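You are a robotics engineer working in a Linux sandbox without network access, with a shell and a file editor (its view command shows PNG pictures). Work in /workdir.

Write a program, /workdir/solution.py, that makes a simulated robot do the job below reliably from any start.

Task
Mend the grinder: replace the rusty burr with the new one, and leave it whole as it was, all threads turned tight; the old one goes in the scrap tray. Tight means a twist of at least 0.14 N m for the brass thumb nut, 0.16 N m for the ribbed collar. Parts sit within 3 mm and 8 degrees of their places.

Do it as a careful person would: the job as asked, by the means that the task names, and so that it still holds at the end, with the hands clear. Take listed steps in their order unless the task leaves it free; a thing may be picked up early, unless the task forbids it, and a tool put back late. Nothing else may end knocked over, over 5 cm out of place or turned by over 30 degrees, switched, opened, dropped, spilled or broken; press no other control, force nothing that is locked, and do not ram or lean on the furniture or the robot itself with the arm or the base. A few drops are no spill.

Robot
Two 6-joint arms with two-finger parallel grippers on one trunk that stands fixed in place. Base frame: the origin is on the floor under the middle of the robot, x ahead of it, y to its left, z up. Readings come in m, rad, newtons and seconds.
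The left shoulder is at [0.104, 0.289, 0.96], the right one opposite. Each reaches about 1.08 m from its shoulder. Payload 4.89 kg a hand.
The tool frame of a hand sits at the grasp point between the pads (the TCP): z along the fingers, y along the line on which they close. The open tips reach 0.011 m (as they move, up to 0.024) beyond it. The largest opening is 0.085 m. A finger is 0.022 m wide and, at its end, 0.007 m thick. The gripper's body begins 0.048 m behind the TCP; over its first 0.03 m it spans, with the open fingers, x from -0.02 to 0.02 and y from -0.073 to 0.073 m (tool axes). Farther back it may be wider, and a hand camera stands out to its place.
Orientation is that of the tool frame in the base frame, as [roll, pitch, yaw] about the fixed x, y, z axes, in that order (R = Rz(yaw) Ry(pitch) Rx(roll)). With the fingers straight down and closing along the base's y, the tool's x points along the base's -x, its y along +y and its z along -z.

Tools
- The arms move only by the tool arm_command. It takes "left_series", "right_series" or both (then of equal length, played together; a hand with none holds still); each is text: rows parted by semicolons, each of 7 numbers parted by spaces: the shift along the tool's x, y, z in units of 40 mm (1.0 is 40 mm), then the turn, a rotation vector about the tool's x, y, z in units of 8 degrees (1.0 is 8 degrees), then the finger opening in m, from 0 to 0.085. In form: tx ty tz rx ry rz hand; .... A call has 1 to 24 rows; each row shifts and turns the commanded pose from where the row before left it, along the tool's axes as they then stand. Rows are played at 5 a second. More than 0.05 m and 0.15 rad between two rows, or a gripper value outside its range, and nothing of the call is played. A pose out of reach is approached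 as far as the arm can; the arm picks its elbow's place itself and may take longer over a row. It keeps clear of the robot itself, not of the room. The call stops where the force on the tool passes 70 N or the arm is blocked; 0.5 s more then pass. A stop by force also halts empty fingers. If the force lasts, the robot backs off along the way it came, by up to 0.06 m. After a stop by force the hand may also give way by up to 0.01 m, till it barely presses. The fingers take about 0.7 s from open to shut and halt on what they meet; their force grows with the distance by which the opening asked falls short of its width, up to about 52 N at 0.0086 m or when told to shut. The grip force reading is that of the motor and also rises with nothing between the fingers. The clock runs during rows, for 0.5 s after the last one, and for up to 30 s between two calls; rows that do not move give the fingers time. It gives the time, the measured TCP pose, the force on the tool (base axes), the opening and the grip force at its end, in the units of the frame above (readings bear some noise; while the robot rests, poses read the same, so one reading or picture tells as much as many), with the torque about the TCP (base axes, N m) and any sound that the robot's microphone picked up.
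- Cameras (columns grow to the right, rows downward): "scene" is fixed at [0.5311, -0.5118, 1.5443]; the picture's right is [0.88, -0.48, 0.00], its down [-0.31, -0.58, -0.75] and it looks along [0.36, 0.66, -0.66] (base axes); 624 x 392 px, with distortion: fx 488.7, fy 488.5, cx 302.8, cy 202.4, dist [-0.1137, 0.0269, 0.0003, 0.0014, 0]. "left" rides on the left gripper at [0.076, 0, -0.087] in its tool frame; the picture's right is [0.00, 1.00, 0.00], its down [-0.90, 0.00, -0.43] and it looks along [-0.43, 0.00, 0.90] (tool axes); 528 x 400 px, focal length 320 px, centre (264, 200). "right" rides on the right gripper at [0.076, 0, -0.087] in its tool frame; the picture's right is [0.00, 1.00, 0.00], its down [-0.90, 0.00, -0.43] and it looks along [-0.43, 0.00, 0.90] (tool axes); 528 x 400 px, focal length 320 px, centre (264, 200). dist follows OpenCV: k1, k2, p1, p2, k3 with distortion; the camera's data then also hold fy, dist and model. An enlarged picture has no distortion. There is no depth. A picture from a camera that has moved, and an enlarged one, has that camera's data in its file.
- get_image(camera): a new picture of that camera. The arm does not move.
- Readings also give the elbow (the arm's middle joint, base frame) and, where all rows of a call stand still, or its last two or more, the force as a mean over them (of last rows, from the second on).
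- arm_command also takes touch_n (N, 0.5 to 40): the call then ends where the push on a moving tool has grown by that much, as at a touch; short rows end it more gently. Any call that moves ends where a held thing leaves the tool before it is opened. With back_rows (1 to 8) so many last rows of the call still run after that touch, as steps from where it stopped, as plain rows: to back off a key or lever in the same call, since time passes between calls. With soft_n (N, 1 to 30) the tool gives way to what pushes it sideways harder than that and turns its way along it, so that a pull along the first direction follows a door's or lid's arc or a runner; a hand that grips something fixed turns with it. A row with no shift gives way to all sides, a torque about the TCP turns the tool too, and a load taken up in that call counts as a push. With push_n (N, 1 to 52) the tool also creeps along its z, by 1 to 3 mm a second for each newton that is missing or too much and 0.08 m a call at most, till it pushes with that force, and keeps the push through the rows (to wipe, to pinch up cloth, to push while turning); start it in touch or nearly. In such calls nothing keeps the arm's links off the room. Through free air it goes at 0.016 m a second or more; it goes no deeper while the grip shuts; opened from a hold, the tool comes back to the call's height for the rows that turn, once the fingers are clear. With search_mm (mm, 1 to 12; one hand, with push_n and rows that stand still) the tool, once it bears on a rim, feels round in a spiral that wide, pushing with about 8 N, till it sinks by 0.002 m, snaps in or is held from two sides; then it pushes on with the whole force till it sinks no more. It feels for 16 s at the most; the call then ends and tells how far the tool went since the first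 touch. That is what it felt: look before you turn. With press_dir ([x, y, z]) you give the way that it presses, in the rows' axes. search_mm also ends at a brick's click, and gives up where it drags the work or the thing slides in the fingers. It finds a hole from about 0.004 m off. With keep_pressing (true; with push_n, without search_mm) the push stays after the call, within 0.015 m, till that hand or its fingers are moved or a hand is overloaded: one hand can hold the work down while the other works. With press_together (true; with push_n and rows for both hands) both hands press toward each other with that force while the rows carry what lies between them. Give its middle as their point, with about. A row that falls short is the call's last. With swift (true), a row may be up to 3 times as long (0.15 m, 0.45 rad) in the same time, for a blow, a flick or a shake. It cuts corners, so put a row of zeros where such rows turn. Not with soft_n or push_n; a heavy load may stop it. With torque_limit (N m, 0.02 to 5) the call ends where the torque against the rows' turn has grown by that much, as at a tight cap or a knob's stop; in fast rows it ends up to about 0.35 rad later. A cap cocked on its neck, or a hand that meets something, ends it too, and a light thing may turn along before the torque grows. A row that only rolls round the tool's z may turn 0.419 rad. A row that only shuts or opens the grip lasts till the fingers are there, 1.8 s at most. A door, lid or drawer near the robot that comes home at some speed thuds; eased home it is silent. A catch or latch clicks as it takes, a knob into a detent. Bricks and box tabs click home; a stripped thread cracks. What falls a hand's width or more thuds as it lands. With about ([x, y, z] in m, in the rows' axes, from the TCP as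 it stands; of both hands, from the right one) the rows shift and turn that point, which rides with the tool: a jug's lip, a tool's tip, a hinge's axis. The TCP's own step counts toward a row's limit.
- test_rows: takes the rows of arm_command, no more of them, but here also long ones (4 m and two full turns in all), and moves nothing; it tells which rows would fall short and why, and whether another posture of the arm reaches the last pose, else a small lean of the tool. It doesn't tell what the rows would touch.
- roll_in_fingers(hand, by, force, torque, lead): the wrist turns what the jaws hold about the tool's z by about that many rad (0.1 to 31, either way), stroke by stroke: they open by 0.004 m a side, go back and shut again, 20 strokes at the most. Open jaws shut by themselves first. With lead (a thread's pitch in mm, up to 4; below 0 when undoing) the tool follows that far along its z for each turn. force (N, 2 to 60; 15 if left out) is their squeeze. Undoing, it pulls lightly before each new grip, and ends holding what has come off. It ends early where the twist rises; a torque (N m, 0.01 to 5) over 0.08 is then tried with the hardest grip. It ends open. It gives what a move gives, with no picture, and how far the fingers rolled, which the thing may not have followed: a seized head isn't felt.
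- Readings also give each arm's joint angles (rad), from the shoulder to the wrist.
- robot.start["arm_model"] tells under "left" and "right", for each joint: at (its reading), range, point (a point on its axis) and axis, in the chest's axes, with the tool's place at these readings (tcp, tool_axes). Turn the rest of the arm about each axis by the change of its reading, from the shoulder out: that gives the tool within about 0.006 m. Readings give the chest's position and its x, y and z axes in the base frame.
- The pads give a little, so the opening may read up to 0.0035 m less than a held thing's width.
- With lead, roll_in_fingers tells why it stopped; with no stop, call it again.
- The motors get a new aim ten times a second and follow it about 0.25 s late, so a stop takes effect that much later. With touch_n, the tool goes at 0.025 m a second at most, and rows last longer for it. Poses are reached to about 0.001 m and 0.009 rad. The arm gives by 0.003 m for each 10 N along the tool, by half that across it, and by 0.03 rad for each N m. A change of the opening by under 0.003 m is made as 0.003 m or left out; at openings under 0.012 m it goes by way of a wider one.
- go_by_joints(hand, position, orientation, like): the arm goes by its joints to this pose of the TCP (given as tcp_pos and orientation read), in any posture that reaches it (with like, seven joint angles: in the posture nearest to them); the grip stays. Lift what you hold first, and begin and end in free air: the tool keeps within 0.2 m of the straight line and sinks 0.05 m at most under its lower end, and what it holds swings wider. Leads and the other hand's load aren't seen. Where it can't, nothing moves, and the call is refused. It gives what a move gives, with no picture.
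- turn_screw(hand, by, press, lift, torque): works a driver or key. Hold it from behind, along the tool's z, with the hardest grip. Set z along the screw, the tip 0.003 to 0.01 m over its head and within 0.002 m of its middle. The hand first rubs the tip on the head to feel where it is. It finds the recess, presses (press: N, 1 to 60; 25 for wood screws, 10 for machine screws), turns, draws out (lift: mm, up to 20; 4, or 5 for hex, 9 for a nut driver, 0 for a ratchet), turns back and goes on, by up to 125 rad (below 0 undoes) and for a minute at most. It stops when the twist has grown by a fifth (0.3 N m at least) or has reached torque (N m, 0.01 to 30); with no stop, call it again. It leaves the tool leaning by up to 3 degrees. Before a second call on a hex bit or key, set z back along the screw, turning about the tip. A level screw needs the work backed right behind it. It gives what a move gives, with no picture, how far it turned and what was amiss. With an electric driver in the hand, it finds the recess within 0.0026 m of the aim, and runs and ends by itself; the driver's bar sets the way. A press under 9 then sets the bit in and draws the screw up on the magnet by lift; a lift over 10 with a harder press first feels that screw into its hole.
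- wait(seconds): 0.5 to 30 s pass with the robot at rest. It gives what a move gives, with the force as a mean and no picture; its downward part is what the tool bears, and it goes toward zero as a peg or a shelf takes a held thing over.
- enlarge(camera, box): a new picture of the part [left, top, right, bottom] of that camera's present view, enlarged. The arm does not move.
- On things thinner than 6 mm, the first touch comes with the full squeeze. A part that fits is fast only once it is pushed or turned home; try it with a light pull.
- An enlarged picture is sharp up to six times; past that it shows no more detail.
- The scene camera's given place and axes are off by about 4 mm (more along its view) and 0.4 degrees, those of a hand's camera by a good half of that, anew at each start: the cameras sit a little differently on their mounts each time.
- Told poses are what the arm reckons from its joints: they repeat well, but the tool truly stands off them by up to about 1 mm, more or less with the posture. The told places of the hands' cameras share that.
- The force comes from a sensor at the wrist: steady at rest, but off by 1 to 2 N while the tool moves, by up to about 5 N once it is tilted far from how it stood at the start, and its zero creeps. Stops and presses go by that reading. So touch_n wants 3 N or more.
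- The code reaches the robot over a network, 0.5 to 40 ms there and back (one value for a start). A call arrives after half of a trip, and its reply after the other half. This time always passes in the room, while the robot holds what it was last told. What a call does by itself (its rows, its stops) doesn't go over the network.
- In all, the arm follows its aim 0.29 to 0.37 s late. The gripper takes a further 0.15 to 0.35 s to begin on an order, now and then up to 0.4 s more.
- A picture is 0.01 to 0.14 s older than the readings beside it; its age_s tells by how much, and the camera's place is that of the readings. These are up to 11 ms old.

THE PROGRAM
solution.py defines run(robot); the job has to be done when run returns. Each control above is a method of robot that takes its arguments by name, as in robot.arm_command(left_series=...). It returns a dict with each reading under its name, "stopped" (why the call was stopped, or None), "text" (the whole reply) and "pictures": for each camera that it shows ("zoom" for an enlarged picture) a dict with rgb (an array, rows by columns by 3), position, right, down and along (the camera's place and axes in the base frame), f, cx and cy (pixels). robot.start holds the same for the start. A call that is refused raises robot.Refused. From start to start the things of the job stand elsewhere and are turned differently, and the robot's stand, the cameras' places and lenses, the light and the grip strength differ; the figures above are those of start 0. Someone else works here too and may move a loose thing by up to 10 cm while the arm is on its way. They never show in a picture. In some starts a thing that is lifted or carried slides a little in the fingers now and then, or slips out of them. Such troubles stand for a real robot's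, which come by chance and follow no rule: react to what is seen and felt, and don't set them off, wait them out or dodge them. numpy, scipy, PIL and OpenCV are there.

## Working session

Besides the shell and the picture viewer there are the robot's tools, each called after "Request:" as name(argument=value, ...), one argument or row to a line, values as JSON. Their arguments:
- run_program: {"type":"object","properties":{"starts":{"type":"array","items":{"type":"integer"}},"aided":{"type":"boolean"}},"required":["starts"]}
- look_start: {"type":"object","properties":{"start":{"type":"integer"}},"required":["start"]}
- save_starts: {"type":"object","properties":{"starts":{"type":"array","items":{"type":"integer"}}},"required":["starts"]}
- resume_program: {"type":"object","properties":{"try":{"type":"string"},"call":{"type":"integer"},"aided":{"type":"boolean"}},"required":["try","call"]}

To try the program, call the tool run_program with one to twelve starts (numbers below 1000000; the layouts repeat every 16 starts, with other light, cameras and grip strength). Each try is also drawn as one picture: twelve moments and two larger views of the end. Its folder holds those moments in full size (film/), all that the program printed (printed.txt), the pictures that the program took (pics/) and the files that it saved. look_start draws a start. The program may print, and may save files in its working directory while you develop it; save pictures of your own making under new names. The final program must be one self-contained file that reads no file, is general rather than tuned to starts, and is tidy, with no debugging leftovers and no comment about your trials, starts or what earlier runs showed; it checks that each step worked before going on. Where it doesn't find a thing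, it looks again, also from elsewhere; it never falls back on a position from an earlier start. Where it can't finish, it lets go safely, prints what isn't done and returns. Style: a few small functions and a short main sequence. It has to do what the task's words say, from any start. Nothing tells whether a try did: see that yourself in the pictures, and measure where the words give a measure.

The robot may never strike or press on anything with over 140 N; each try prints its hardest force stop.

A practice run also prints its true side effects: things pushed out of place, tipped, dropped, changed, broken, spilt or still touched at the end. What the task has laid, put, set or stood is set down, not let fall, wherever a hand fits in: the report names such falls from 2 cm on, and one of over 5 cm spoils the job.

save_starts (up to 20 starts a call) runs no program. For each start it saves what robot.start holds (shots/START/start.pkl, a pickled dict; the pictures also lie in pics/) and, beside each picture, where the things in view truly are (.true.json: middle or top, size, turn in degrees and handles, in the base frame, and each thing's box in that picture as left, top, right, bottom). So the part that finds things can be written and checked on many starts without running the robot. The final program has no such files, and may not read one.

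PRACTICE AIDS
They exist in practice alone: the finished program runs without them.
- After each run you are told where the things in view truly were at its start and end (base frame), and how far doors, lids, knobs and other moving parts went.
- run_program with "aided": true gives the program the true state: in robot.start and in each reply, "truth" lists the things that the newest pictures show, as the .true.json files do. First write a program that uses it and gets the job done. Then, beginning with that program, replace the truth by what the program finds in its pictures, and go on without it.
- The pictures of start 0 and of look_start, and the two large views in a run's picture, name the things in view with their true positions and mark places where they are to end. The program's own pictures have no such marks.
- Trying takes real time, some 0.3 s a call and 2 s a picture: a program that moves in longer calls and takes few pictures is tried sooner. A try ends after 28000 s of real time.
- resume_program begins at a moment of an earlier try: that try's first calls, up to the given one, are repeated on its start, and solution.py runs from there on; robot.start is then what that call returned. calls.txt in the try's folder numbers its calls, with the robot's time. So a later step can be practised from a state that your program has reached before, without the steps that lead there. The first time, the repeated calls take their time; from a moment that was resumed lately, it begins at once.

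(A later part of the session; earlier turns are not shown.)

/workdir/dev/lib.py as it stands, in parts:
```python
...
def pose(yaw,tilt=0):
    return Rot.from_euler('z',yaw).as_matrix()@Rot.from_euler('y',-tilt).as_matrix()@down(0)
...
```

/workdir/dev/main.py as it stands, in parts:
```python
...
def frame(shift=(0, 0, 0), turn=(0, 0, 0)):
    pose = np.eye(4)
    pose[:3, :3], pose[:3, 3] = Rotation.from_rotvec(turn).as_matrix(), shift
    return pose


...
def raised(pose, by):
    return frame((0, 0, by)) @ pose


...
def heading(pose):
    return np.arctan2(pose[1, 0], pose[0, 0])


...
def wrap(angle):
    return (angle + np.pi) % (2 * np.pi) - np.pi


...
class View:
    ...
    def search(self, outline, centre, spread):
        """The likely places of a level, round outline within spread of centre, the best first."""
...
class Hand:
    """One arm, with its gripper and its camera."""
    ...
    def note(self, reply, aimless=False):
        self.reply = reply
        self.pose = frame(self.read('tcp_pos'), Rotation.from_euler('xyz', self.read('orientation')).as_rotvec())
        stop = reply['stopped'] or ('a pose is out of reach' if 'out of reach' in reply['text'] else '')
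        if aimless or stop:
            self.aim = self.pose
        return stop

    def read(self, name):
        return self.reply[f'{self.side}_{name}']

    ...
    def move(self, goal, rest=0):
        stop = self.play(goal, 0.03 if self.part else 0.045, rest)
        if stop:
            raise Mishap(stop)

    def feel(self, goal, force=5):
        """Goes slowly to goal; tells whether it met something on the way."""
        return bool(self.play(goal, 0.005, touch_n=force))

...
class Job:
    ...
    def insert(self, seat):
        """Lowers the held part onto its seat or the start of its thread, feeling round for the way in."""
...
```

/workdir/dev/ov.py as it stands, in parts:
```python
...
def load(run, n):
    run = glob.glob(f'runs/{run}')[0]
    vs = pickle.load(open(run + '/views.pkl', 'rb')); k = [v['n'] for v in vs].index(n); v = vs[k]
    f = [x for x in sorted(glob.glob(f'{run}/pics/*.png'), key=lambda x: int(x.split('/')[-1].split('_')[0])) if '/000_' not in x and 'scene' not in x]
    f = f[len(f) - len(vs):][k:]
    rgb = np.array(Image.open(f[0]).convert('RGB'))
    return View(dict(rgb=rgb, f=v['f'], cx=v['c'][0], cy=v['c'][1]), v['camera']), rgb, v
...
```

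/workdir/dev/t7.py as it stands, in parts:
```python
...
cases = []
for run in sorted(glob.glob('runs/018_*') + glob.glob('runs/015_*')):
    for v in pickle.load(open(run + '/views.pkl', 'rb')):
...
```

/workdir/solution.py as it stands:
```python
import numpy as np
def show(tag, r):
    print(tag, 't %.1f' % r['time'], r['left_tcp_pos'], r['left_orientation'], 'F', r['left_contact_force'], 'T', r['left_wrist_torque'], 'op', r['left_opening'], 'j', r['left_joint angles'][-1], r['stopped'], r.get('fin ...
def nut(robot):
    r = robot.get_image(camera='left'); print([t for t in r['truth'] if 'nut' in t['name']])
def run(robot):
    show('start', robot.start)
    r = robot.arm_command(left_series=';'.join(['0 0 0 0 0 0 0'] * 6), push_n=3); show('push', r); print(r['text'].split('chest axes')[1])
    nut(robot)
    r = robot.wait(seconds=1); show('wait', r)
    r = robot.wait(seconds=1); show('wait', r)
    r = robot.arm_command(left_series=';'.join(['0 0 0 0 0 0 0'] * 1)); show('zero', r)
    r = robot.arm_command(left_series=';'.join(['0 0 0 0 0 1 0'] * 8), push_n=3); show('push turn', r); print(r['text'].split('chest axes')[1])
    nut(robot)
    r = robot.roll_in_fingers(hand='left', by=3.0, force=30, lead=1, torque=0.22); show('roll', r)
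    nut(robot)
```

```bash
cd /workdir; cat dev/ov.py; cat > dev/slides.py <<'EOF'
import pickle, sys, glob, numpy as np
from numpy.linalg import inv
np.set_printoptions(precision=1, suppress=True, linewidth=200)
N = {'thumb nut': 'brass thumb nut', 'collar': 'ribbed collar', 'hopper': 'bean hopper', 'lid': 'hopper lid'}
for run in sorted(sum((glob.glob(f'runs/{r}_*') for r in sys.argv[1:]), [])):
    try: views = pickle.load(open(run + '/views.pkl', 'rb'))
    except Exception: continue
    for v in views:
        if v['by'] != 'check_hold' or not v['truth']: continue
        t = [t for t in v['truth'] if t['name'] == N.get(v['held'], v['held'])]
        if not t: continue
        t = t[0]; p = v['tool'] @ inv(v['hold'])
        top = np.array([*t['centre'][:2], t['foot_top_z'][1] - (0.0195 if v['held'] == 'lid' else 0)])
        d = v['tool'][:3, :3].T @ (top - p[:3, 3]) * 1e3
        if np.abs(d[:2]).max() > 1.8 or abs(d[2]) > 2.5 or t['tilt'] > 2: print(run[5:], v['n'], v['held'], 'true - believed (tool)', d, 'tilt', t['tilt'], 'believed', round(np.degrees(np.arccos(min(1, p[2, 2]))), 1))
EOF
python3 dev/slides.py 015 017 019
```

```text
"""overlay fits: python3 dev/ov.py out.png run:call ..."""
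import sys, pickle, glob, numpy as np, cv2
sys.path.insert(0, 'dev')
from main import *
from PIL import Image
def load(run, n):
    run = glob.glob(f'runs/{run}')[0]
    vs = pickle.load(open(run + '/views.pkl', 'rb')); k = [v['n'] for v in vs].index(n); v = vs[k]
    f = [x for x in sorted(glob.glob(f'{run}/pics/*.png'), key=lambda x: int(x.split('/')[-1].split('_')[0])) if '/000_' not in x and 'scene' not in x]
    f = f[len(f) - len(vs):][k:]
    rgb = np.array(Image.open(f[0]).convert('RGB'))
    return View(dict(rgb=rgb, f=v['f'], cx=v['c'][0], cy=v['c'][1]), v['camera']), rgb, v
def draw(rgb, view, outline, pose, col=(255, 0, 255)):
    for x, y in view.pixel(apply(pose, outline[:, 0])):
        cv2.circle(rgb, (int((x - .5) * 16), int((y - .5) * 16)), 14, col, -1, cv2.LINE_AA, 4)
if __name__ == '__main__':
    parts = {p.name: p for p in make_parts()}
    ims = []
    for a in sys.argv[2:]:
        run, n = a.split(':'); view, rgb, v = load(run, int(n)); rgb = rgb.copy()
        for name, guess, fit, share, ok in v.get('shows', [])[-1:]:
            draw(rgb, view, parts[name].outline, fit)
        ims.append(cv2.resize(rgb, (624, 472)))
    while len(ims) % 2: ims.append(0 * ims[0])
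    Image.fromarray(np.vstack([np.hstack(ims[k:k + 2]) for k in range(0, len(ims), 2)])).save(sys.argv[1])
015_start1 60 hopper true - believed (tool) [ 0.3 -0.1  3.6] tilt 0 believed 0.0
015_start1 82 collar true - believed (tool) [-0.3  0.6  3.3] tilt 1 believed 0.2
015_start3 165 thumb nut true - believed (tool) [0.2 0.2 2.9] tilt 1 believed 0.1
019_start16 76 collar true - believed (tool) [ 0.3 -0.6  2.9] tilt 1 believed 0.2
019_start16 140 rusty burr true - believed (tool) [ 0.1 -1.9 -0.2] tilt 0 believed 0.2
019_start19 144 rusty burr true - believed (tool) [ 1.   2.  -2.1] tilt 4 believed 3.6
019_start19 217 thumb nut true - believed (tool) [-1.3  0.9 -0.8] tilt 180 believed 0.2
019_start19 226 thumb nut true - believed (tool) [-1.5 -0.2 -0.2] tilt 180 believed 0.2
019_start19 241 thumb nut true - believed (tool) [-0.7  0.5 -0.3] tilt 180 believed 0.2
019_start19 250 thumb nut true - believed (tool) [-1.   0.4 -1.1] tilt 180 believed 0.2
019_start19 265 thumb nut true - believed (tool) [-0.8  0.4 -0.3] tilt 180 believed 0.2
019_start19 274 thumb nut true - believed (tool) [-1.  -0.7 -0.6] tilt 180 believed 0.1
019_start19 289 thumb nut true - believed (tool) [-0.6  0.4  0.4] tilt 180 believed 0.2
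019_start19 298 thumb nut true - believed (tool) [-0.9  0.1  0.1] tilt 180 believed 0.3
019_start19 313 thumb nut true - believed (tool) [-1.  -0.5 -0.8] tilt 180 believed 0.1
019_start19 324 thumb nut true - believed (tool) [-0.8  0.3 -1.2] tilt 179 believed 0.2
019_start21 76 collar true - believed (tool) [-0.3  0.1  3.2] tilt 1 believed 0.3
019_start22 197 new burr true - believed (tool) [-2.7 -0.4  2.5] tilt 2 believed 0.2
019_start22 299 thumb nut true - believed (tool) [-0.5 -0.8  0.3] tilt 180 believed 0.1
019_start22 308 thumb nut true - believed (tool) [-0.7 -0.5 -0.1] tilt 180 believed 0.1
019_start22 323 thumb nut true - believed (tool) [-0.4 -1.  -0.1] tilt 180 believed 0.2
019_start22 346 thumb nut true - believed (tool) [-1.6 -1.1  1.6] tilt 179 believed 0.5
019_start22 361 thumb nut true - believed (tool) [-1.1  0.   0.3] tilt 180 believed 0.2
019_start22 370 thumb nut true - believed (tool) [-0.6  0.3  0.1] tilt 180 believed 0.2
019_start22 385 thumb nut true - believed (tool) [-0.6 -0.2  0.2] tilt 180 believed 0.4
019_start22 394 thumb nut true - believed (tool) [-1.4 -0.1  0. ] tilt 180 believed 0.1
019_start22 409 thumb nut true - believed (tool) [-1.1  0.6  0.4] tilt 180 believed 0.2
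019_start22 418 thumb nut true - believed (tool) [-1.   0.2  0.3] tilt 180 believed 0.3
019_start23 76 collar true - believed (tool) [0.1 0.2 3. ] tilt 1 believed 0.1
019_start24 76 collar true - believed (tool) [-0.1  0.3  2.6] tilt 1 believed 0.3
019_start24 140 rusty burr true - believed (tool) [1.1 0.1 3.7] tilt 1 believed 0.4
019_start24 277 hopper true - believed (tool) [0.2 1.2 2.9] tilt 0 believed 0.3
019_start24 297 lid true - believed (tool) [0.7 1.9 0.4] tilt 1 believed 0.5
019_start27 77 collar true - believed (tool) [ 0.3 -1.1  3.4] tilt 0 believed 0.0
019_start27 121 thumb nut true - believed (tool) [-0.6 -1.2  4. ] tilt 1 believed 0.1
019_start30 77 collar true - believed (tool) [0.  0.7 2.8] tilt 1 believed 0.2
019_start30 120 thumb nut true - believed (tool) [0.2 0.2 3.5] tilt 1 believed 0.1
```

```bash
cd /workdir; for f in runs/015_* runs/017_* runs/019_*; do python3 - $f <<'EOF'
import sys,re
out=[];cur=None
for l in open(sys.argv[1]+'/printed.txt'):
    m=re.search(r'===== (\w+) (.*)',l)
    if m: cur=m.group(1); 
    if m and cur=='mount': out.append('| '+m.group(2)[:6])
    if cur=='mount':
        m=re.search(r'lower gap (\S+)',l)
        if m: out.append(m.group(1))
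        m=re.search(r'changed \[(.*?)\]',l)
        if m and any(abs(float(x))>0 for x in m.group(1).split()): out.append('('+','.join('%.1f'%float(x) for x in m.group(1).split())+')')
print(sys.argv[1][5:],' '.join(out)[:420])
EOF
done
```

```text
015_start1 | new bu
015_start3 | new bu
015_start4 | new bu 0.9 | thumb  -0.5 | ring b 0.2 | collar (-0.7,-0.5,0.7) -0.6 | hopper (-1.1,-0.1,0.1) 0.8 | lid -0.4
017_start0 
019_start16 | new bu (0.8,-0.1,-0.9) 27.9 1.4 | thumb  -0.1 | ring b 6.0 6.1 5.9 6.0 5.8 6.0 5.8 5.7 5.6 6.4 5.6 6.5 5.6 5.4 -0.4 -0.5 | collar (-1.0,0.3,2.7) -3.0 | hopper -0.4 | lid (-0.1,0.7,0.3) 0.3
019_start17 | new bu -0.1 | thumb  -0.1 | ring b -0.7 | collar (-0.4,-0.5,1.1) -0.9 | hopper (0.7,0.1,0.7) -0.5 | lid 0.1
019_start18 
019_start19 | new bu -0.1 | thumb  -5.2 (-0.9,0.3,0.5) -0.9 -5.0 (-1.0,0.3,0.7) -1.5 -4.5 -0.3 -5.0 -0.1 3.5 -4.4 -1.0
019_start21 | new bu 0.3 | thumb  -1.3 | ring b 0.3 | collar (-0.2,0.3,0.9) -1.4 | hopper (-0.3,0.0,0.9) -0.7 | lid 0.4
019_start22 | new bu (1.7,0.3,-2.3) 43.3 43.6 29.1 30.4 29.2 29.2 30.3 28.9 28.3 29.7 2.7 3.7 4.6 2.7 (-2.0,0.3,1.8) 0.8 0.3 | thumb  -0.5 -5.6 -0.1 (1.0,0.0,-1.2) 4.5 4.2 4.2 5.3 4.5 5.4 4.3 -4.1 1.3 -5.4 0.1 -6.3 0.1 -5.7 0.7
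019_start23 | new bu -0.3 | thumb  -0.4 | ring b 0.1 | collar -0.7 | hopper (0.2,0.2,1.5) -1.1 | lid 0.1
019_start24 | new bu 0.3 | thumb  -0.3 | ring b 0.4 | collar -0.7 | hopper (0.1,0.1,4.0) 9.9 -1.7 | lid 0.7
019_start25 
019_start26 | new bu -0.5 | thumb  -0.3 | ring b 0.2 | collar (-0.2,-0.3,1.1) -1.4 | hopper (-0.7,-0.1,1.0) -0.7 | lid -0.4
019_start27 | new bu 0.5 | thumb  3.4 2.1 4.3 3.8 0.7
019_start30 | new bu 26.9 27.9 26.7 18.6 14.5 0.4 | thumb  -1.1 | ring b 0.2 | collar (-0.1,-0.6,0.9) -0.5 | hopper (-1.4,0.1,1.9) 8.5 9.8 8.4 9.9 10.0 -1.8 | lid 0.3
```

```bash
cd /workdir; grep -A40 "mount new burr" runs/019_start17/printed.txt | grep -E "=====|lower|hold|took" | cut -c1-150
```

```text
[146 510s] ===== mount new burr
[153 520s]   took new burr tilt 0 op 0.0176 ff 43.4
[161 529s]   hold new burr in tool [-0.1   0.46 10.55] changed [0. 0. 0.] turn 0.0 share 0.78 op 0.0176 ff 44.1
[163 533s]   lower gap -0.1 F [-0.5, -0.2, 1.2] True
[167 537s] ===== mount thumb nut
[173 546s]   took thumb nut tilt 0 op 0.0204 ff 44.0
[179 553s]   hold thumb nut in tool [ 0.51  0.69 11.77] changed [0. 0. 0.] turn 0.0 share 0.77 op 0.0204 ff 44.0
[181 556s]   lower gap -0.1 F [-0.2, -0.2, 0.6] True
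[192 733s] ===== mount ring burr
[198 743s]   took ring burr tilt 0 op 0.0392 ff 44.0
[205 751s]   hold ring burr in tool [-0.02 -0.2  13.81] changed [0. 0. 0.] turn 0.0 share 0.88 op 0.0392 ff 43.2
[207 756s]   lower gap -0.7 F [-1.1, -0.5, 0.0] True
[211 760s] ===== mount collar
[217 770s]   took collar tilt 0 op 0.0564 ff 42.8
[223 778s]   hold collar in tool [-0.33  0.56 -3.84] changed [-0.43 -0.52  1.08] turn 0.2 share 0.83 op 0.0564 ff 43.3
[225 782s]   lower gap -0.9 F [-1.5, -0.5, 0.8] True
[235 887s] ===== mount hopper
[241 896s]   took hopper tilt 0 op 0.0043 ff 40.1
[247 904s]   hold hopper in tool [  0.01 -39.74  -1.07] changed [0.69 0.15 0.74] turn 0.2 share 0.70 op 0.0043 ff 40.7
[249 908s]   lower gap -0.5 F [-0.4, -0.7, 0.4] True
```

```bash
cd /workdir; cat > dev/exp_search.py <<'EOF'

def run(robot):
    import os
    hand = Hand(robot, 'left'); hand.opening = 0
    home = hand.pose.copy(); ztarget = None
    def say(tag):
        d = (hand.pose - home)[:3, 3] * 1e3
        print(' ', tag, 't %.0f' % hand.reply['time'], 'd', np.round(d, 1), 'yaw %.1f' % np.degrees(wrap(heading(hand.pose) - heading(home))), 'F', hand.read('contact_force'), (hand.reply['stopped'] or '')[:0], hand.reply['text'].split('chest axes')[1].split('\n', 1)[-1][:170] if tag.startswith('search') else '')
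    for dx, dy, yaw in TRIALS:
        print('trial', dx, dy, yaw)
        start = frame((dx / 1e3, dy / 1e3, 0)) @ home @ frame(turn=(0, 0, np.radians(yaw)))
        hand.move(start, rest=1)
        hand.feel(raised(start, -DEPTH - 0.004), 4); say('feel')
        for k in range(3):
            if home[2, 3] - hand.pose[2, 3] > DEPTH - 0.002: break
            hand.note(robot.arm_command(left_series='0 0 0 0 0 0 0; 0 0 0 0 0 0 0', push_n=8, search_mm=3), True); say('search')
        hand.feel(raised(hand.aim, home[2, 3] - hand.aim[2, 3]), 15); say('up')
DEPTH = 0.049
TRIALS = [(0, 0, 0), (1.5, 0, 0), (0, -2, 0), (-2, 1.5, 0), (0, 0, 4), (1, 1, -4), (0, 0, 8)]
EOF
cat dev/main.py dev/exp_search.py > solution.py
```

```text
(no output)
```

Request:
resume_program(
  try="runs/019_start17",
  call=162,
)

```text
start 17: the program ran to its end; ended at 622 s after 28 calls; force stops 0; side effects: cg cone is still touched; picture: runs/022_start17/film.png
truly, at the start (base frame, m): coffee grinder middle [0.848, 0.271, 0.808], turned -83.0 degrees; new burr middle [0.803, 0.032, 0.755], turned 155.0 degrees; bean hopper middle [0.853, 0.271, 0.899], turned -83.0 degrees; hopper lid middle [0.853, 0.271, 0.941], turned -83.0 degrees; ribbed collar middle [0.853, 0.271, 0.857], turned -83.0 degrees; scrap top [0.913, 0.081, 0.744], turned -109.0 degrees
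truly, at the end (base frame, m): coffee grinder middle [0.848, 0.271, 0.808], turned -83.0 degrees; new burr middle [0.853, 0.271, 0.898], turned 179.0 degrees; ring burr middle [0.853, -0.038, 0.752], turned -83.0 degrees; bean hopper middle [0.723, 0.171, 0.775], turned -84.0 degrees; hopper lid middle [0.713, 0.302, 0.754], turned -83.0 degrees; brass thumb nut middle [0.823, 0.092, 0.747], turned -83.0 degrees; ribbed collar middle [0.714, 0.04, 0.758], turned -84.0 degrees; rusty burr middle [0.912, 0.082, 0.759], turned -109.0 degrees; scrap top [0.913, 0.081, 0.744], turned -109.0 degrees; scrap tray middle [0.913, 0.081, 0.751], turned -109.0 degrees; yellow plug middle [0.836, 0.565, 0.746], turned -90.0 degrees; grinder leaflet middle [1.165, 0.08, 0.873], turned -91.0 degrees; yellow plug middle [0.836, 0.605, 0.746], turned -90.0 degrees; yellow lead middle [0.969, 0.585, 0.742]; purple plug middle [0.836, 0.64, 0.746], turned -90.0 degrees; purple lead middle [0.969, 0.66, 0.742]
truly, parts that move: spares box lid flap turns from 90 (shut) to 0 (open) degrees: 0 at the start, 0 to 0 on the way, 0 at the end; spares box lid turns from 90 (shut) to 0 (open) degrees: 0 at the start, 0 to 0 on the way, 0 at the end; spares box left lid wing turns from 90 (shut) to 0 (open) degrees: 0 at the start, 0 to 0 on the way, 0 at the end; spares box right lid wing turns from 90 (shut) to 0 (open) degrees: 0 at the start, 0 to 0 on the way, 0 at the end
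trial 0 0 0
  feel t 534 d [  0.    0.8 -48.7] yaw 0.0 F [-0.4, -0.2, 0.5]  
  up t 537 d [0.  0.7 0.1] yaw 0.0 F [-1.0, 0.3, -0.9]  
trial 1.5 0 0
  feel t 540 d [  0.9   0.3 -21.6] yaw 0.0 F [-1.3, 0.2, 0.5]  
  search t 544 d [  0.2   0.8 -48.5] yaw 0.0 F [0.6, -0.6, 1.6]  stopped in row 2 (left hand): it sank and bears again, or is held from two sides; the commanded pose is now the measured one
  up t 547 d [-0.1  0.8 -1.2] yaw 0.0 F [-0.3, -0.6, -0.6]  
trial 0 -2 0
  feel t 549 d [-0.2 -1.9 -7.6] yaw 0.0 F [-0.7, -0.2, 1.4]  
  search t 556 d [ -0.4   0.8 -48.4] yaw 0.0 F [-0.5, 0.0, 1.4]  stopped in row 2 (left hand): it sank and bears again, or is held from two sides; the commanded pose is now the measured one
  up t 558 d [-0.6  0.9 -1.3] yaw 0.0 F [-0.7, -0.5, -1.1]  
trial -2 1.5 0
  feel t 562 d [ -1.4   1.1 -21.5] yaw 0.0 F [0.0, -0.7, -0.4]  
  search t 575 d [  0.6   0.6 -48.6] yaw 0.7 F [-0.2, 1.5, -0.3]  stopped in row 2 (left hand): it sank and bears again, or is held from two sides; the commanded pose is now the measured one
  up t 578 d [ 0.5 -0.1  0.5] yaw 0.7 F [-1.2, -0.4, -1.0]  
trial 0 0 4
  feel t 581 d [ -0.1  -0.4 -20.7] yaw -4.1 F [-1.3, 0.0, 1.3]  
  search t 587 d [  0.2   0.9 -48.9] yaw -4.1 F [-0.5, -0.5, 1.0]  stopped in row 2 (left hand): it sank and bears again, or is held from two sides; the commanded pose is now the measured one
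  up t 589 d [ 0.4  0.7 -0.4] yaw -4.1 F [-0.3, -0.7, -0.8]  
trial 1 1 -4
  feel t 592 d [  0.6   1.5 -21.6] yaw 3.8 F [-1.5, -0.9, -0.1]  
  search t 596 d [ -0.1   1.2 -48.5] yaw 3.7 F [-0.8, -1.0, 1.0]  stopped in row 2 (left hand): it sank and bears again, or is held from two sides; the commanded pose is now the measured one
  up t 599 d [ 0.   1.  -1.1] yaw 3.7 F [-0.3, -0.5, -1.2]  
trial 0 0 8
  feel t 602 d [  0.    0.9 -26.5] yaw -7.8 F [-0.7, 0.4, -7.0]  
  search t 610 d [ -0.5   1.1 -34.3] yaw -7.9 F [-0.9, -0.1, -1.0]  stopped in row 2 (left hand): it sank and bears again, or is held from two sides; the commanded pose is now the measured one
  search t 619 d [ -0.2   1.3 -48.1] yaw -7.7 F [-0.6, -0.5, 0.2]  stopped in row 2 (left hand): it sank and bears again, or is held from two sides; the commanded pose is now the measured one
  up t 622 d [-0.1  1.3 -0.6] yaw -7.7 F [-0.6, -0.4, -0.9]
```

```bash
cd /workdir; sed -i 's/\[:170\]/[34:90]/' dev/exp_search.py; cat dev/main.py dev/exp_search.py > solution.py; cat >> solution.py <<'EOF'
DEPTH = 0.0126
TRIALS = [(1.5, 0, 0), (0, -2, 0), (-2, 1.5, 0), (1, 1, 0), (0, 0, 0)]
EOF
```

```text
(no output)
```

Request:
resume_program(
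  try="runs/019_start17",
  call=180,
)

```text
start 17: the program ran to its end; ended at 604 s after 19 calls; force stops 0; side effects: cg nut is still touched; picture: runs/023_start17/film.png
truly, at the start (base frame, m): coffee grinder middle [0.848, 0.271, 0.808], turned -83.0 degrees; new burr middle [0.803, 0.032, 0.755], turned 155.0 degrees; bean hopper middle [0.853, 0.271, 0.899], turned -83.0 degrees; hopper lid middle [0.853, 0.271, 0.941], turned -83.0 degrees; ribbed collar middle [0.853, 0.271, 0.857], turned -83.0 degrees; scrap top [0.913, 0.081, 0.744], turned -109.0 degrees
truly, at the end (base frame, m): coffee grinder middle [0.848, 0.271, 0.808], turned -83.0 degrees; new burr middle [0.853, 0.271, 0.85], turned -174.0 degrees; ring burr middle [0.853, -0.038, 0.752], turned -83.0 degrees; bean hopper middle [0.723, 0.171, 0.775], turned -84.0 degrees; hopper lid middle [0.713, 0.302, 0.754], turned -83.0 degrees; brass thumb nut middle [0.853, 0.271, 0.89], turned -83.0 degrees; ribbed collar middle [0.714, 0.04, 0.758], turned -84.0 degrees; rusty burr middle [0.912, 0.082, 0.759], turned -109.0 degrees; scrap top [0.913, 0.081, 0.744], turned -109.0 degrees; scrap tray middle [0.913, 0.081, 0.751], turned -109.0 degrees; yellow plug middle [0.836, 0.565, 0.746], turned -90.0 degrees; grinder leaflet middle [1.165, 0.08, 0.873], turned -91.0 degrees; yellow plug middle [0.836, 0.605, 0.746], turned -90.0 degrees; yellow lead middle [0.969, 0.585, 0.742]; purple plug middle [0.836, 0.64, 0.746], turned -90.0 degrees; purple lead middle [0.969, 0.66, 0.742]
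truly, parts that move: spares box lid flap turns from 90 (shut) to 0 (open) degrees: 0 at the start, 0 to 0 on the way, 0 at the end
trial 1.5 0 0
  feel t 556 d [ 0.9  1.1 -9.4] yaw 0.0 F [-2.5, 1.1, -0.6]  
  search t 562 d [  0.6   1.6 -12.2] yaw -0.5 F [2.4, -0.1, -2.3]  ank and bears again, or is held from two sides; the comm
  up t 563 d [0.7 1.7 0.5] yaw -0.5 F [-0.5, -0.2, -0.4]  
trial 0 -2 0
  feel t 566 d [-0.2 -2.4 -7. ] yaw 0.0 F [-0.7, -0.5, 1.4]  
  search t 575 d [  0.7   1.4 -12.2] yaw 0.1 F [1.8, -0.8, 0.1]  ank and bears again, or is held from two sides; the comm
  up t 576 d [0.7 1.2 0.6] yaw 0.1 F [-0.9, -0.2, -0.8]  
trial -2 1.5 0
  feel t 579 d [-0.9  1.6 -7.9] yaw 0.1 F [0.2, -0.3, 0.8]  
  search t 588 d [  0.7   1.6 -12.4] yaw 0.0 F [1.0, -0.4, 1.4]  ank and bears again, or is held from two sides; the comm
  up t 590 d [0.6 1.6 0.4] yaw 0.0 F [-0.6, -0.4, -0.8]  
trial 1 1 0
  feel t 592 d [  1.3   1.3 -11.1] yaw 0.0 F [-2.8, 0.6, -1.1]  
  up t 594 d [1.2 1.2 2.2] yaw 0.0 F [-0.3, -0.3, -1.0]  
trial 0 0 0
  feel t 596 d [ 0.2  1.2 -9.2] yaw 0.1 F [1.2, 1.9, -1.2]  
  search t 602 d [  0.2   1.8 -12.4] yaw 0.0 F [-0.2, -1.2, 0.8]  ank and bears again, or is held from two sides; the comm
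  up t 604 d [ 0.4  1.6 -0.3] yaw 0.0 F [-0.8, -0.6, -1.1]
```

```bash
cd /workdir; cat dev/main.py dev/exp_search.py > solution.py; cat >> solution.py <<'EOF'
DEPTH = 0.052
TRIALS = [(1.5, 0, 0), (0, -2, 0), (-2, 1.5, 0), (0, 0, 3), (0, 0, -6), (1, 0, 10)]
EOF
```

```text
(no output)
```

Request:
resume_program(
  try="runs/019_start17",
  call=206,
)

```text
start 17: the program ran to its end; ended at 870 s after 27 calls; force stops 0; side effects: cg ring is still touched; picture: runs/024_start17/film.png
truly, at the start (base frame, m): coffee grinder middle [0.848, 0.271, 0.808], turned -83.0 degrees; new burr middle [0.803, 0.032, 0.755], turned 155.0 degrees; bean hopper middle [0.853, 0.271, 0.899], turned -83.0 degrees; hopper lid middle [0.853, 0.271, 0.941], turned -83.0 degrees; ribbed collar middle [0.853, 0.271, 0.857], turned -83.0 degrees; scrap top [0.913, 0.081, 0.744], turned -109.0 degrees
truly, at the end (base frame, m): coffee grinder middle [0.848, 0.271, 0.808], turned -83.0 degrees; new burr middle [0.854, 0.271, 0.85], turned -174.0 degrees; ring burr middle [0.853, 0.27, 0.902], turned -87.0 degrees; bean hopper middle [0.723, 0.171, 0.775], turned -84.0 degrees; hopper lid middle [0.713, 0.302, 0.754], turned -83.0 degrees; brass thumb nut middle [0.853, 0.271, 0.872], turned -108.0 degrees; ribbed collar middle [0.714, 0.04, 0.758], turned -84.0 degrees; rusty burr middle [0.912, 0.082, 0.759], turned -109.0 degrees; scrap top [0.913, 0.081, 0.744], turned -109.0 degrees; scrap tray middle [0.913, 0.081, 0.751], turned -109.0 degrees; yellow plug middle [0.836, 0.565, 0.746], turned -90.0 degrees; grinder leaflet middle [1.165, 0.08, 0.873], turned -91.0 degrees; yellow plug middle [0.836, 0.605, 0.746], turned -90.0 degrees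; yellow lead middle [0.969, 0.585, 0.742]; purple plug middle [0.836, 0.64, 0.746], turned -90.0 degrees; purple lead middle [0.969, 0.66, 0.742]
truly, parts that move: spares box lid flap turns from 90 (shut) to 0 (open) degrees: 0 at the start, 0 to 0 on the way, 0 at the end; spares box lid turns from 90 (shut) to 0 (open) degrees: 0 at the start, 0 to 0 on the way, 0 at the end
trial 1.5 0 0
  feel t 757 d [  1.3   0.1 -52.6] yaw 0.0 F [-0.9, -0.5, 0.1]  
  up t 760 d [1.8 0.  0.3] yaw 0.0 F [-0.9, -0.7, -2.3]  
trial 0 -2 0
  feel t 764 d [  0.4  -1.6 -45.5] yaw 0.0 F [-1.3, -0.1, 0.8]  
  search t 768 d [ -0.5  -0.5 -52.5] yaw 0.0 F [-0.7, -0.2, 0.9]  ank and bears again, or is held from two sides; the comm
  up t 771 d [-0.6 -0.2 -0.2] yaw 0.0 F [-0.9, -0.7, -1.9]  
trial -2 1.5 0
  feel t 775 d [ -1.4   1.2 -38.9] yaw 0.0 F [1.2, -1.5, -1.1]  
  search t 786 d [  1.6   0.7 -50.9] yaw 0.6 F [-0.2, -0.7, 1.2]  ank and bears again, or is held from two sides; the comm
  up t 789 d [ 1.7  0.4 -1.1] yaw 0.6 F [-0.8, -0.9, -1.7]  
trial 0 0 3
  feel t 792 d [  0.5   0.1 -41.3] yaw -3.0 F [-0.6, -0.6, 0.5]  
  search t 796 d [  1.1  -0.1 -50.9] yaw -3.0 F [-0.3, -1.0, 0.3]  ank and bears again, or is held from two sides; the comm
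  up t 799 d [ 1.  -0.3 -0.8] yaw -3.0 F [-0.8, -0.8, -1.9]  
trial 0 0 -6
  feel t 803 d [  0.5   0.2 -41.5] yaw 6.0 F [-0.9, -1.1, 0.5]  
  search t 812 d [  0.4   0.1 -46.1] yaw 6.6 F [0.2, -0.1, -0.3]  ank and bears again, or is held from two sides; the comm
  search t 830 d [ -0.8   0.7 -48.7] yaw 5.0 F [1.1, 3.0, 3.8]  0.0], [-0.0001, 0.0, 1.0]]
  search t 840 d [ -0.9  -0.6 -53.7] yaw 2.1 F [0.3, 0.0, -0.1]  ank and bears again, or is held from two sides; the comm
  up t 843 d [-0.6 -1.1  0.2] yaw 2.1 F [-0.8, -0.7, -1.9]  
trial 1 0 10
  feel t 847 d [  1.2  -0.4 -39.8] yaw -9.8 F [-1.3, -0.8, 0.4]  
  search t 853 d [ -0.7  -0.6 -47.8] yaw -8.8 F [-0.4, -1.0, 1.0]  ank and bears again, or is held from two sides; the comm
  search t 859 d [  0.6   0.4 -47.9] yaw -7.6 F [-0.8, -0.7, -1.2]  ank and bears again, or is held from two sides; the comm
  search t 867 d [ -0.4  -1.4 -49.3] yaw -4.4 F [-1.2, 0.5, -1.9]  ank and bears again, or is held from two sides; the comm
  up t 870 d [-0.1 -1.4  0.7] yaw -4.4 F [-1.0, -1.0, -2.1]
```

```bash
cd /workdir; cat dev/main.py dev/exp_search.py > solution.py; cat >> solution.py <<'EOF'
DEPTH = 0.023
TRIALS = [(1.5, 0, 0), (0, -2, 0), (-2, 1.5, 0), (0, 3, 0)]
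EOF
```

```text
(no output)
```

Request:
resume_program(
  try="runs/019_start17",
  call=248,
)

```text
start 17: the program ran to its end; ended at 969 s after 16 calls; force stops 0; side effects: cg hopper is still touched; picture: runs/025_start17/film.png
truly, at the start (base frame, m): coffee grinder middle [0.848, 0.271, 0.808], turned -83.0 degrees; new burr middle [0.803, 0.032, 0.755], turned 155.0 degrees; bean hopper middle [0.853, 0.271, 0.899], turned -83.0 degrees; hopper lid middle [0.853, 0.271, 0.941], turned -83.0 degrees; ribbed collar middle [0.853, 0.271, 0.857], turned -83.0 degrees; scrap top [0.913, 0.081, 0.744], turned -109.0 degrees
truly, at the end (base frame, m): coffee grinder middle [0.848, 0.271, 0.808], turned -83.0 degrees; new burr middle [0.853, 0.271, 0.85], turned -174.0 degrees; ring burr middle [0.853, 0.272, 0.847], turned -83.0 degrees; bean hopper middle [0.848, 0.276, 0.917], turned -84.0 degrees; hopper lid middle [0.713, 0.302, 0.754], turned -83.0 degrees; brass thumb nut middle [0.853, 0.271, 0.872], turned -108.0 degrees; ribbed collar middle [0.853, 0.271, 0.858], turned -82.0 degrees; rusty burr middle [0.912, 0.082, 0.759], turned -109.0 degrees; scrap top [0.913, 0.081, 0.744], turned -109.0 degrees; scrap tray middle [0.913, 0.081, 0.751], turned -109.0 degrees; yellow plug middle [0.836, 0.565, 0.746], turned -90.0 degrees; yellow plug middle [0.836, 0.605, 0.746], turned -90.0 degrees; yellow lead middle [0.969, 0.585, 0.742]; purple plug middle [0.836, 0.64, 0.746], turned -90.0 degrees; grinder leaflet middle [1.165, 0.08, 0.873], turned -91.0 degrees; purple plug middle [0.836, 0.68, 0.746], turned -90.0 degrees
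truly, parts that move: spares box lid flap turns from 90 (shut) to 0 (open) degrees: 0 at the start, 0 to 0 on the way, 0 at the end; spares box left lid wing turns from 90 (shut) to 0 (open) degrees: 0 at the start, 0 to 0 on the way, 0 at the end
trial 1.5 0 0
  feel t 909 d [  1.2   0.1 -11.1] yaw 0.0 F [-0.7, -0.6, -0.8]  
  search t 913 d [  1.    0.1 -22.6] yaw 0.0 F [-1.2, -0.4, 0.0]  ank and bears again, or is held from two sides; the comm
  up t 914 d [ 1.1  0.2 -0.1] yaw 0.0 F [-1.1, -0.5, -1.8]  
trial 0 -2 0
  feel t 917 d [  0.3  -1.3 -11.2] yaw 0.0 F [-2.0, 0.9, 0.1]  
  search t 922 d [  0.9  -0.3 -22.8] yaw -1.2 F [-1.1, -0.1, 0.4]  ank and bears again, or is held from two sides; the comm
  up t 924 d [ 0.9 -0.2 -0.3] yaw -1.2 F [-1.1, -0.8, -1.7]  
trial -2 1.5 0
  feel t 926 d [ -1.3   1.1 -11.7] yaw -0.2 F [-0.3, -1.2, -1.3]  
  search t 944 d [ -4.1   4.1 -23.4] yaw 1.7 F [2.3, -1.9, 0.3]  ], [0.0, 0.0, 1.0]]
  up t 946 d [-4.6  4.5 -0.1] yaw 1.3 F [-0.8, -0.6, -2.1]  
trial 0 3 0
  feel t 948 d [ -0.2   1.9 -11.7] yaw -0.2 F [-1.2, -1.3, -0.9]  
  search t 967 d [ -4.5   3.2 -23.3] yaw 1.5 F [6.1, -8.6, 6.8]  003], [0.0, -0.0003, 1.0]]
  up t 969 d [-6.7  5.3 -4.7] yaw 1.1 F [-0.8, -0.4, -2.0]
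```

```bash
cd /workdir; grep -B6 -A8 -m1 "REACH" runs/019_start18/printed.txt | cut -c1-260; python3 - <<'EOF'
import pickle
s=pickle.load(open('shots/2/start.pkl','rb'))
for side in ('left','right'):
    print(side,[ (j['at'], j['range'], j['axis']) for j in s['arm_model'][side]['joints']] if 'joints' in s['arm_model'][side] else s['arm_model'][side])
print([k for k in s])
EOF
```

```text
[60 73s] located hopper [753.06 132.99 811.37] sl 0.1 share 1.00 vs expected [ 0.73 -0.77  0.13] err [ 0.06 -0.01  1.37] yaw -93.8 true -97.0 tilt 0  G -93.2
[60 73s] ===== put_aside collar
[65 80s] located collar [802.26   3.41 877.35] sl 0.2 share 0.96 vs expected [-0.3   0.01  0.95] err [-0.74 -0.59  1.35] yaw -93.2 true -94.0 tilt 0 SEATED G -93.8
[68 158s]   roll -31 rolled -15.184 z 0.8784 F [0.1, 0.0, 0.4] 
[69 192s]   roll -31 rolled -6.283 z 0.8848 F [0.3, -0.9, -0.9] it has come off its thread and is still held
[71 195s]   took collar tilt 0 op 0.0559 ff 41.6
[73 197s]   REACH , approached as far as the arm can: row 4 (row 4: joint 6 at its end (1 is at the shoulder); short by 0.001 m and 0.122 rad)
right joints allow a turn
a pose is out of reach
[73 197s] RECOVER holding collar [0.803, 0.0053, 0.966] ff 41.3
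[75 201s]   REACH , approached as far as the arm can: row 1 (row 1: joint 6 at its end (1 is at the shoulder); short by 0.011 m and 0.122 rad)
right joints allow a turn
a pose is out of reach
[76 202s]   SOUND ['heard: thud']
[78 204s]   REACH , approached as far as the arm can: row 1 (row 1: joint 6 at its end (1 is at the shoulder); short by 0.001 m and 0.14 rad)
left {'at': [0.11641, 0.05253, 0.0, 1.63118, 1.68459, 1.57062, 0.11659], 'range': [[-2.96706, 2.96706], [-1.65806, 1.95477], [0.0, 0.0], [0.03491, 2.86234], [-1.15192, 4.76475], [-2.96706, 2.96706], [-3.05433, 3.05433]], 'point': [[0.06, 0.42, 0.0], [0.044, 0.2829, 0.0], [0.044, 0.2829, 0.0], [0.0814, 0.4104, 0.4244], [0.4683, 0.3652, 0.3802], [0.4535, 0.239, 0.3802], [0.5529, 0.2274, 0.2803]], 'axis': [[0.0, 0.0, -1.0], [0.1162, 0.9932, 0.0], [0.0, 0.0, 0.0], [0.1162, 0.9932, 0.0], [-0.1162, -0.9932, 0.0], [0.9932, -0.1162, 0.0008], [-0.0008, 0.0003, 1.0]], 'slides': [False, False, False, False, False, False, False], 'tcp': [0.553, 0.2274, 0.1383], 'tool_axes': [[-1.0, -0.0002, -0.0008], [-0.0002, 1.0, -0.0003], [0.0008, -0.0003, -1.0]]}
right {'at': [-0.09704, 0.19495, 0.0, 1.44094, 1.63555, 1.57062, -0.09756], 'range': [[-2.96706, 2.96706], [-1.65806, 1.95477], [0.0, 0.0], [0.03491, 2.86234], [-1.15192, 4.76475], [-2.96706, 2.96706], [-3.05433, 3.05433]], 'point': [[0.06, -0.42, 0.0], [0.0734, -0.2827, 0.0], [0.0734, -0.2827, 0.0], [0.1426, -0.421, 0.4169], [0.532, -0.4589, 0.3915], [0.5443, -0.3325, 0.3915], [0.6438, -0.3421, 0.2914]], 'axis': [[0.0, 0.0, 1.0], [0.0968, 0.9953, 0.0], [0.0, 0.0, 0.0], [0.0968, 0.9953, 0.0], [-0.0968, -0.9953, 0.0], [-0.9953, 0.0968, 0.0003], [-0.0003, 0.0002, -1.0]], 'slides': [False, False, False, False, False, False, False], 'tcp': [0.6437, -0.3421, 0.1494], 'tool_axes':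 [[-1.0, -0.0007, 0.0003], [-0.0007, 1.0, 0.0002], [-0.0003, 0.0002, -1.0]]}
['stopped', 'text', 'time', 'left_tcp_pos', 'left_orientation', 'left_contact_force', 'left_wrist_torque', 'left_opening', 'left_finger_force', 'left_joint angles', 'left_elbow', 'right_tcp_pos', 'right_orientation', 'right_contact_force', 'right_wrist_torque', 'right_opening', 'right_finger_force', 'right_joint angles', 'right_elbow', 'chest position', 'chest axes', 'pictures', 'arm_model']
```

```bash
cd /workdir; cat dev/t8.py; grep -E "located|=====|room" runs/019_start25/printed.txt | cut -c1-110 | head -24; python3 -c "
import pickle
print([(v['n'],v['by']) for v in pickle.load(open('runs/019_start25/views.pkl','rb')) if v['by']=='overlook'])"
```

```text
import sys, glob, pickle, numpy as np, cv2
sys.path.insert(0, 'dev')
from main import *
from ov import load
from PIL import Image
view, rgb, v = load('019_start25', 105)
G = np.array([0.85, 0.18, 0.74])
places, room = find_room(view, G)
pts, col = view.plan(G, 0.4, 0.002)
im = cv2.resize(np.nan_to_num(col).astype(np.uint8), None, fx=1.5, fy=1.5)
for p, r in zip(places, room):
    if r > 0.019: cv2.circle(im, tuple(int(x) for x in (p[:2] - pts[0, 0, :2]) / 0.002 * 1.5), 1, (255, 0, 255) if r > 0.035 else (0, 255, 255), -1)
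Image.fromarray(np.hstack([im, cv2.resize(rgb, (int(528 * im.shape[0] / 400), im.shape[0]))])).save('dev/o.png')
[10 11s] located lid [850.27 180.6  936.02] sl 0.9 share 1.00 vs expected  err [  0.27   0.6  -18.98] yaw -90.
[20 20s] located new burr [821.12 -22.17 770.61] sl 0.1 share 1.00 vs expected  err [ 0.12 -0.17  0.61] yaw -6
[20 20s] ===== put_aside lid
[25 26s] located lid [849.96 180.48 936.05] sl 0.9 share 1.00 vs expected [-0.31 -0.12  0.03] err [ -0.04   0.
[40 48s] located lid [ 800.68 -109.1   749.21] sl 0.5 share 0.97 vs expected [0.33 0.27 0.26] err [  0.68  -0.
[40 48s] ===== put_aside hopper
[45 56s] located hopper [849.75 180.62 935.33] sl 0.1 share 1.00 vs expected [-0.21  0.14  1.33] err [-0.25  0
[60 76s] located hopper [799.65 291.53 811.57] sl 0.1 share 0.99 vs expected [-0.78  1.02  1.41] err [-0.35  0
[60 76s] ===== put_aside collar
[65 83s] located collar [849.95 180.64 877.31] sl 0.2 share 0.96 vs expected [0.2  0.01 0.91] err [-0.05  0.64
[82 216s] located collar [869.82  20.53 778.6 ] sl 0.1 share 0.97 vs expected [0.1  0.7  0.66] err [-0.18  0.5
[82 216s] ===== put_aside ring burr
[87 223s] located ring burr [850.09 180.44 860.62] sl 0.5 share 0.73 vs expected [ 0.14 -0.2   0.62] err [0.09
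[102 245s] located ring burr [771.48  21.67 765.48] sl 0.0 share 0.91 vs expected [ 0.99  0.34 -1.32] err [ 0.
[102 245s] ===== put_aside thumb nut
[107 252s] located thumb nut [850.43 180.54 879.43] sl 0.3 share 0.96 vs expected [0.34 0.11 0.43] err [0.43 0
there is no room for the thumb nut
[111 256s] located thumb nut [850.2  180.58 879.57] sl 0.3 share 0.96 vs expected [-0.23  0.04  0.14] err [0.2
there is no room for the thumb nut
[115 259s] located thumb nut [849.75 180.56 879.73] sl 0.3 share 0.93 vs expected [-0.45 -0.03  0.16] err [-0.
there is no room for the thumb nut
[119 263s] located thumb nut [849.94 180.71 879.5 ] sl 0.3 share 0.94 vs expected [ 0.19  0.16 -0.23] err [-0.
there is no room for the thumb nut
[123 266s] located thumb nut [850.14 180.53 879.48] sl 0.2 share 0.94 vs expected [ 0.2  -0.18 -0.02] err [0.1
[(3, 'overlook'), (5, 'overlook'), (12, 'overlook'), (14, 'overlook'), (23, 'overlook'), (43, 'overlook'), (63, 'overlook'), (85, 'overlook'), (105, 'overlook')]
```

```bash
cd /workdir; python3 dev/t8.py
```

```text
(no output)
```

View /workdir/dev/o.png

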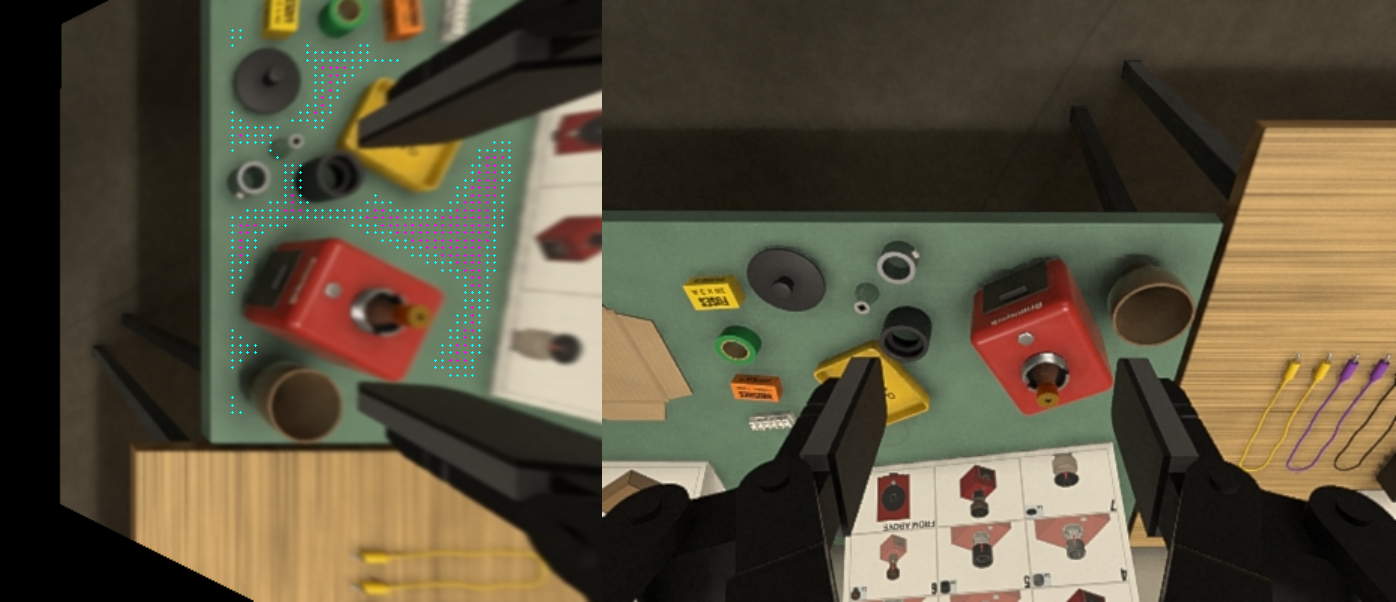

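```bash
cd /workdir; cat > dev/t11.py <<'EOF'
import sys, glob, pickle, numpy as np, cv2
sys.path.insert(0, 'dev')
from main import *
from ov import load
from PIL import Image
RUNS = {}
for run in sorted(glob.glob('runs/018_*') + glob.glob('runs/019_*')):
    RUNS.setdefault(int(run.split('start')[1]) % 16, run[5:])
def survey_view(run):
    vs = pickle.load(open('runs/' + run + '/views.pkl', 'rb'))
    import re
    text = open('runs/' + run + '/printed.txt').read()
    m = list(re.finditer(r'\[(\d+) \d+s\] located lid \[(.*?)\]', text))
    m = [x for x in m if int(x.group(1)) < 40 and float(x.group(2).split()[2]) > 900]
    cal = [int(x) for x in re.findall(r'\[(\d+) \d+s\] calibrate', text)][-1]
    m = [x for x in m if int(x.group(1)) > cal][0]
    n = min(v['n'] for v in vs if v['by'] == 'overlook' and v['n'] > int(m.group(1)))
    G = np.array([float(x) / 1e3 for x in m.group(2).split()[:2]] + [0.74])
    return load(run, n), G
if __name__ == '__main__':
    print(sorted(RUNS))
    ims = []
    for k in sorted(RUNS):
        (view, rgb, v), G = survey_view(RUNS[k])
        im = cv2.resize(rgb, (396, 300)); cv2.putText(im, str(k), (5, 20), 0, 0.7, (255, 255, 255), 2); ims.append(im)
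    while len(ims) % 4: ims.append(0 * ims[0])
    Image.fromarray(np.vstack([np.hstack(ims[k:k + 4]) for k in range(0, len(ims), 4)])).save('dev/o.png')
EOF
python3 dev/t11.py
```

```text
[0, 1, 2, 3, 5, 6, 7, 8, 9, 10, 11, 13, 14, 15]
```

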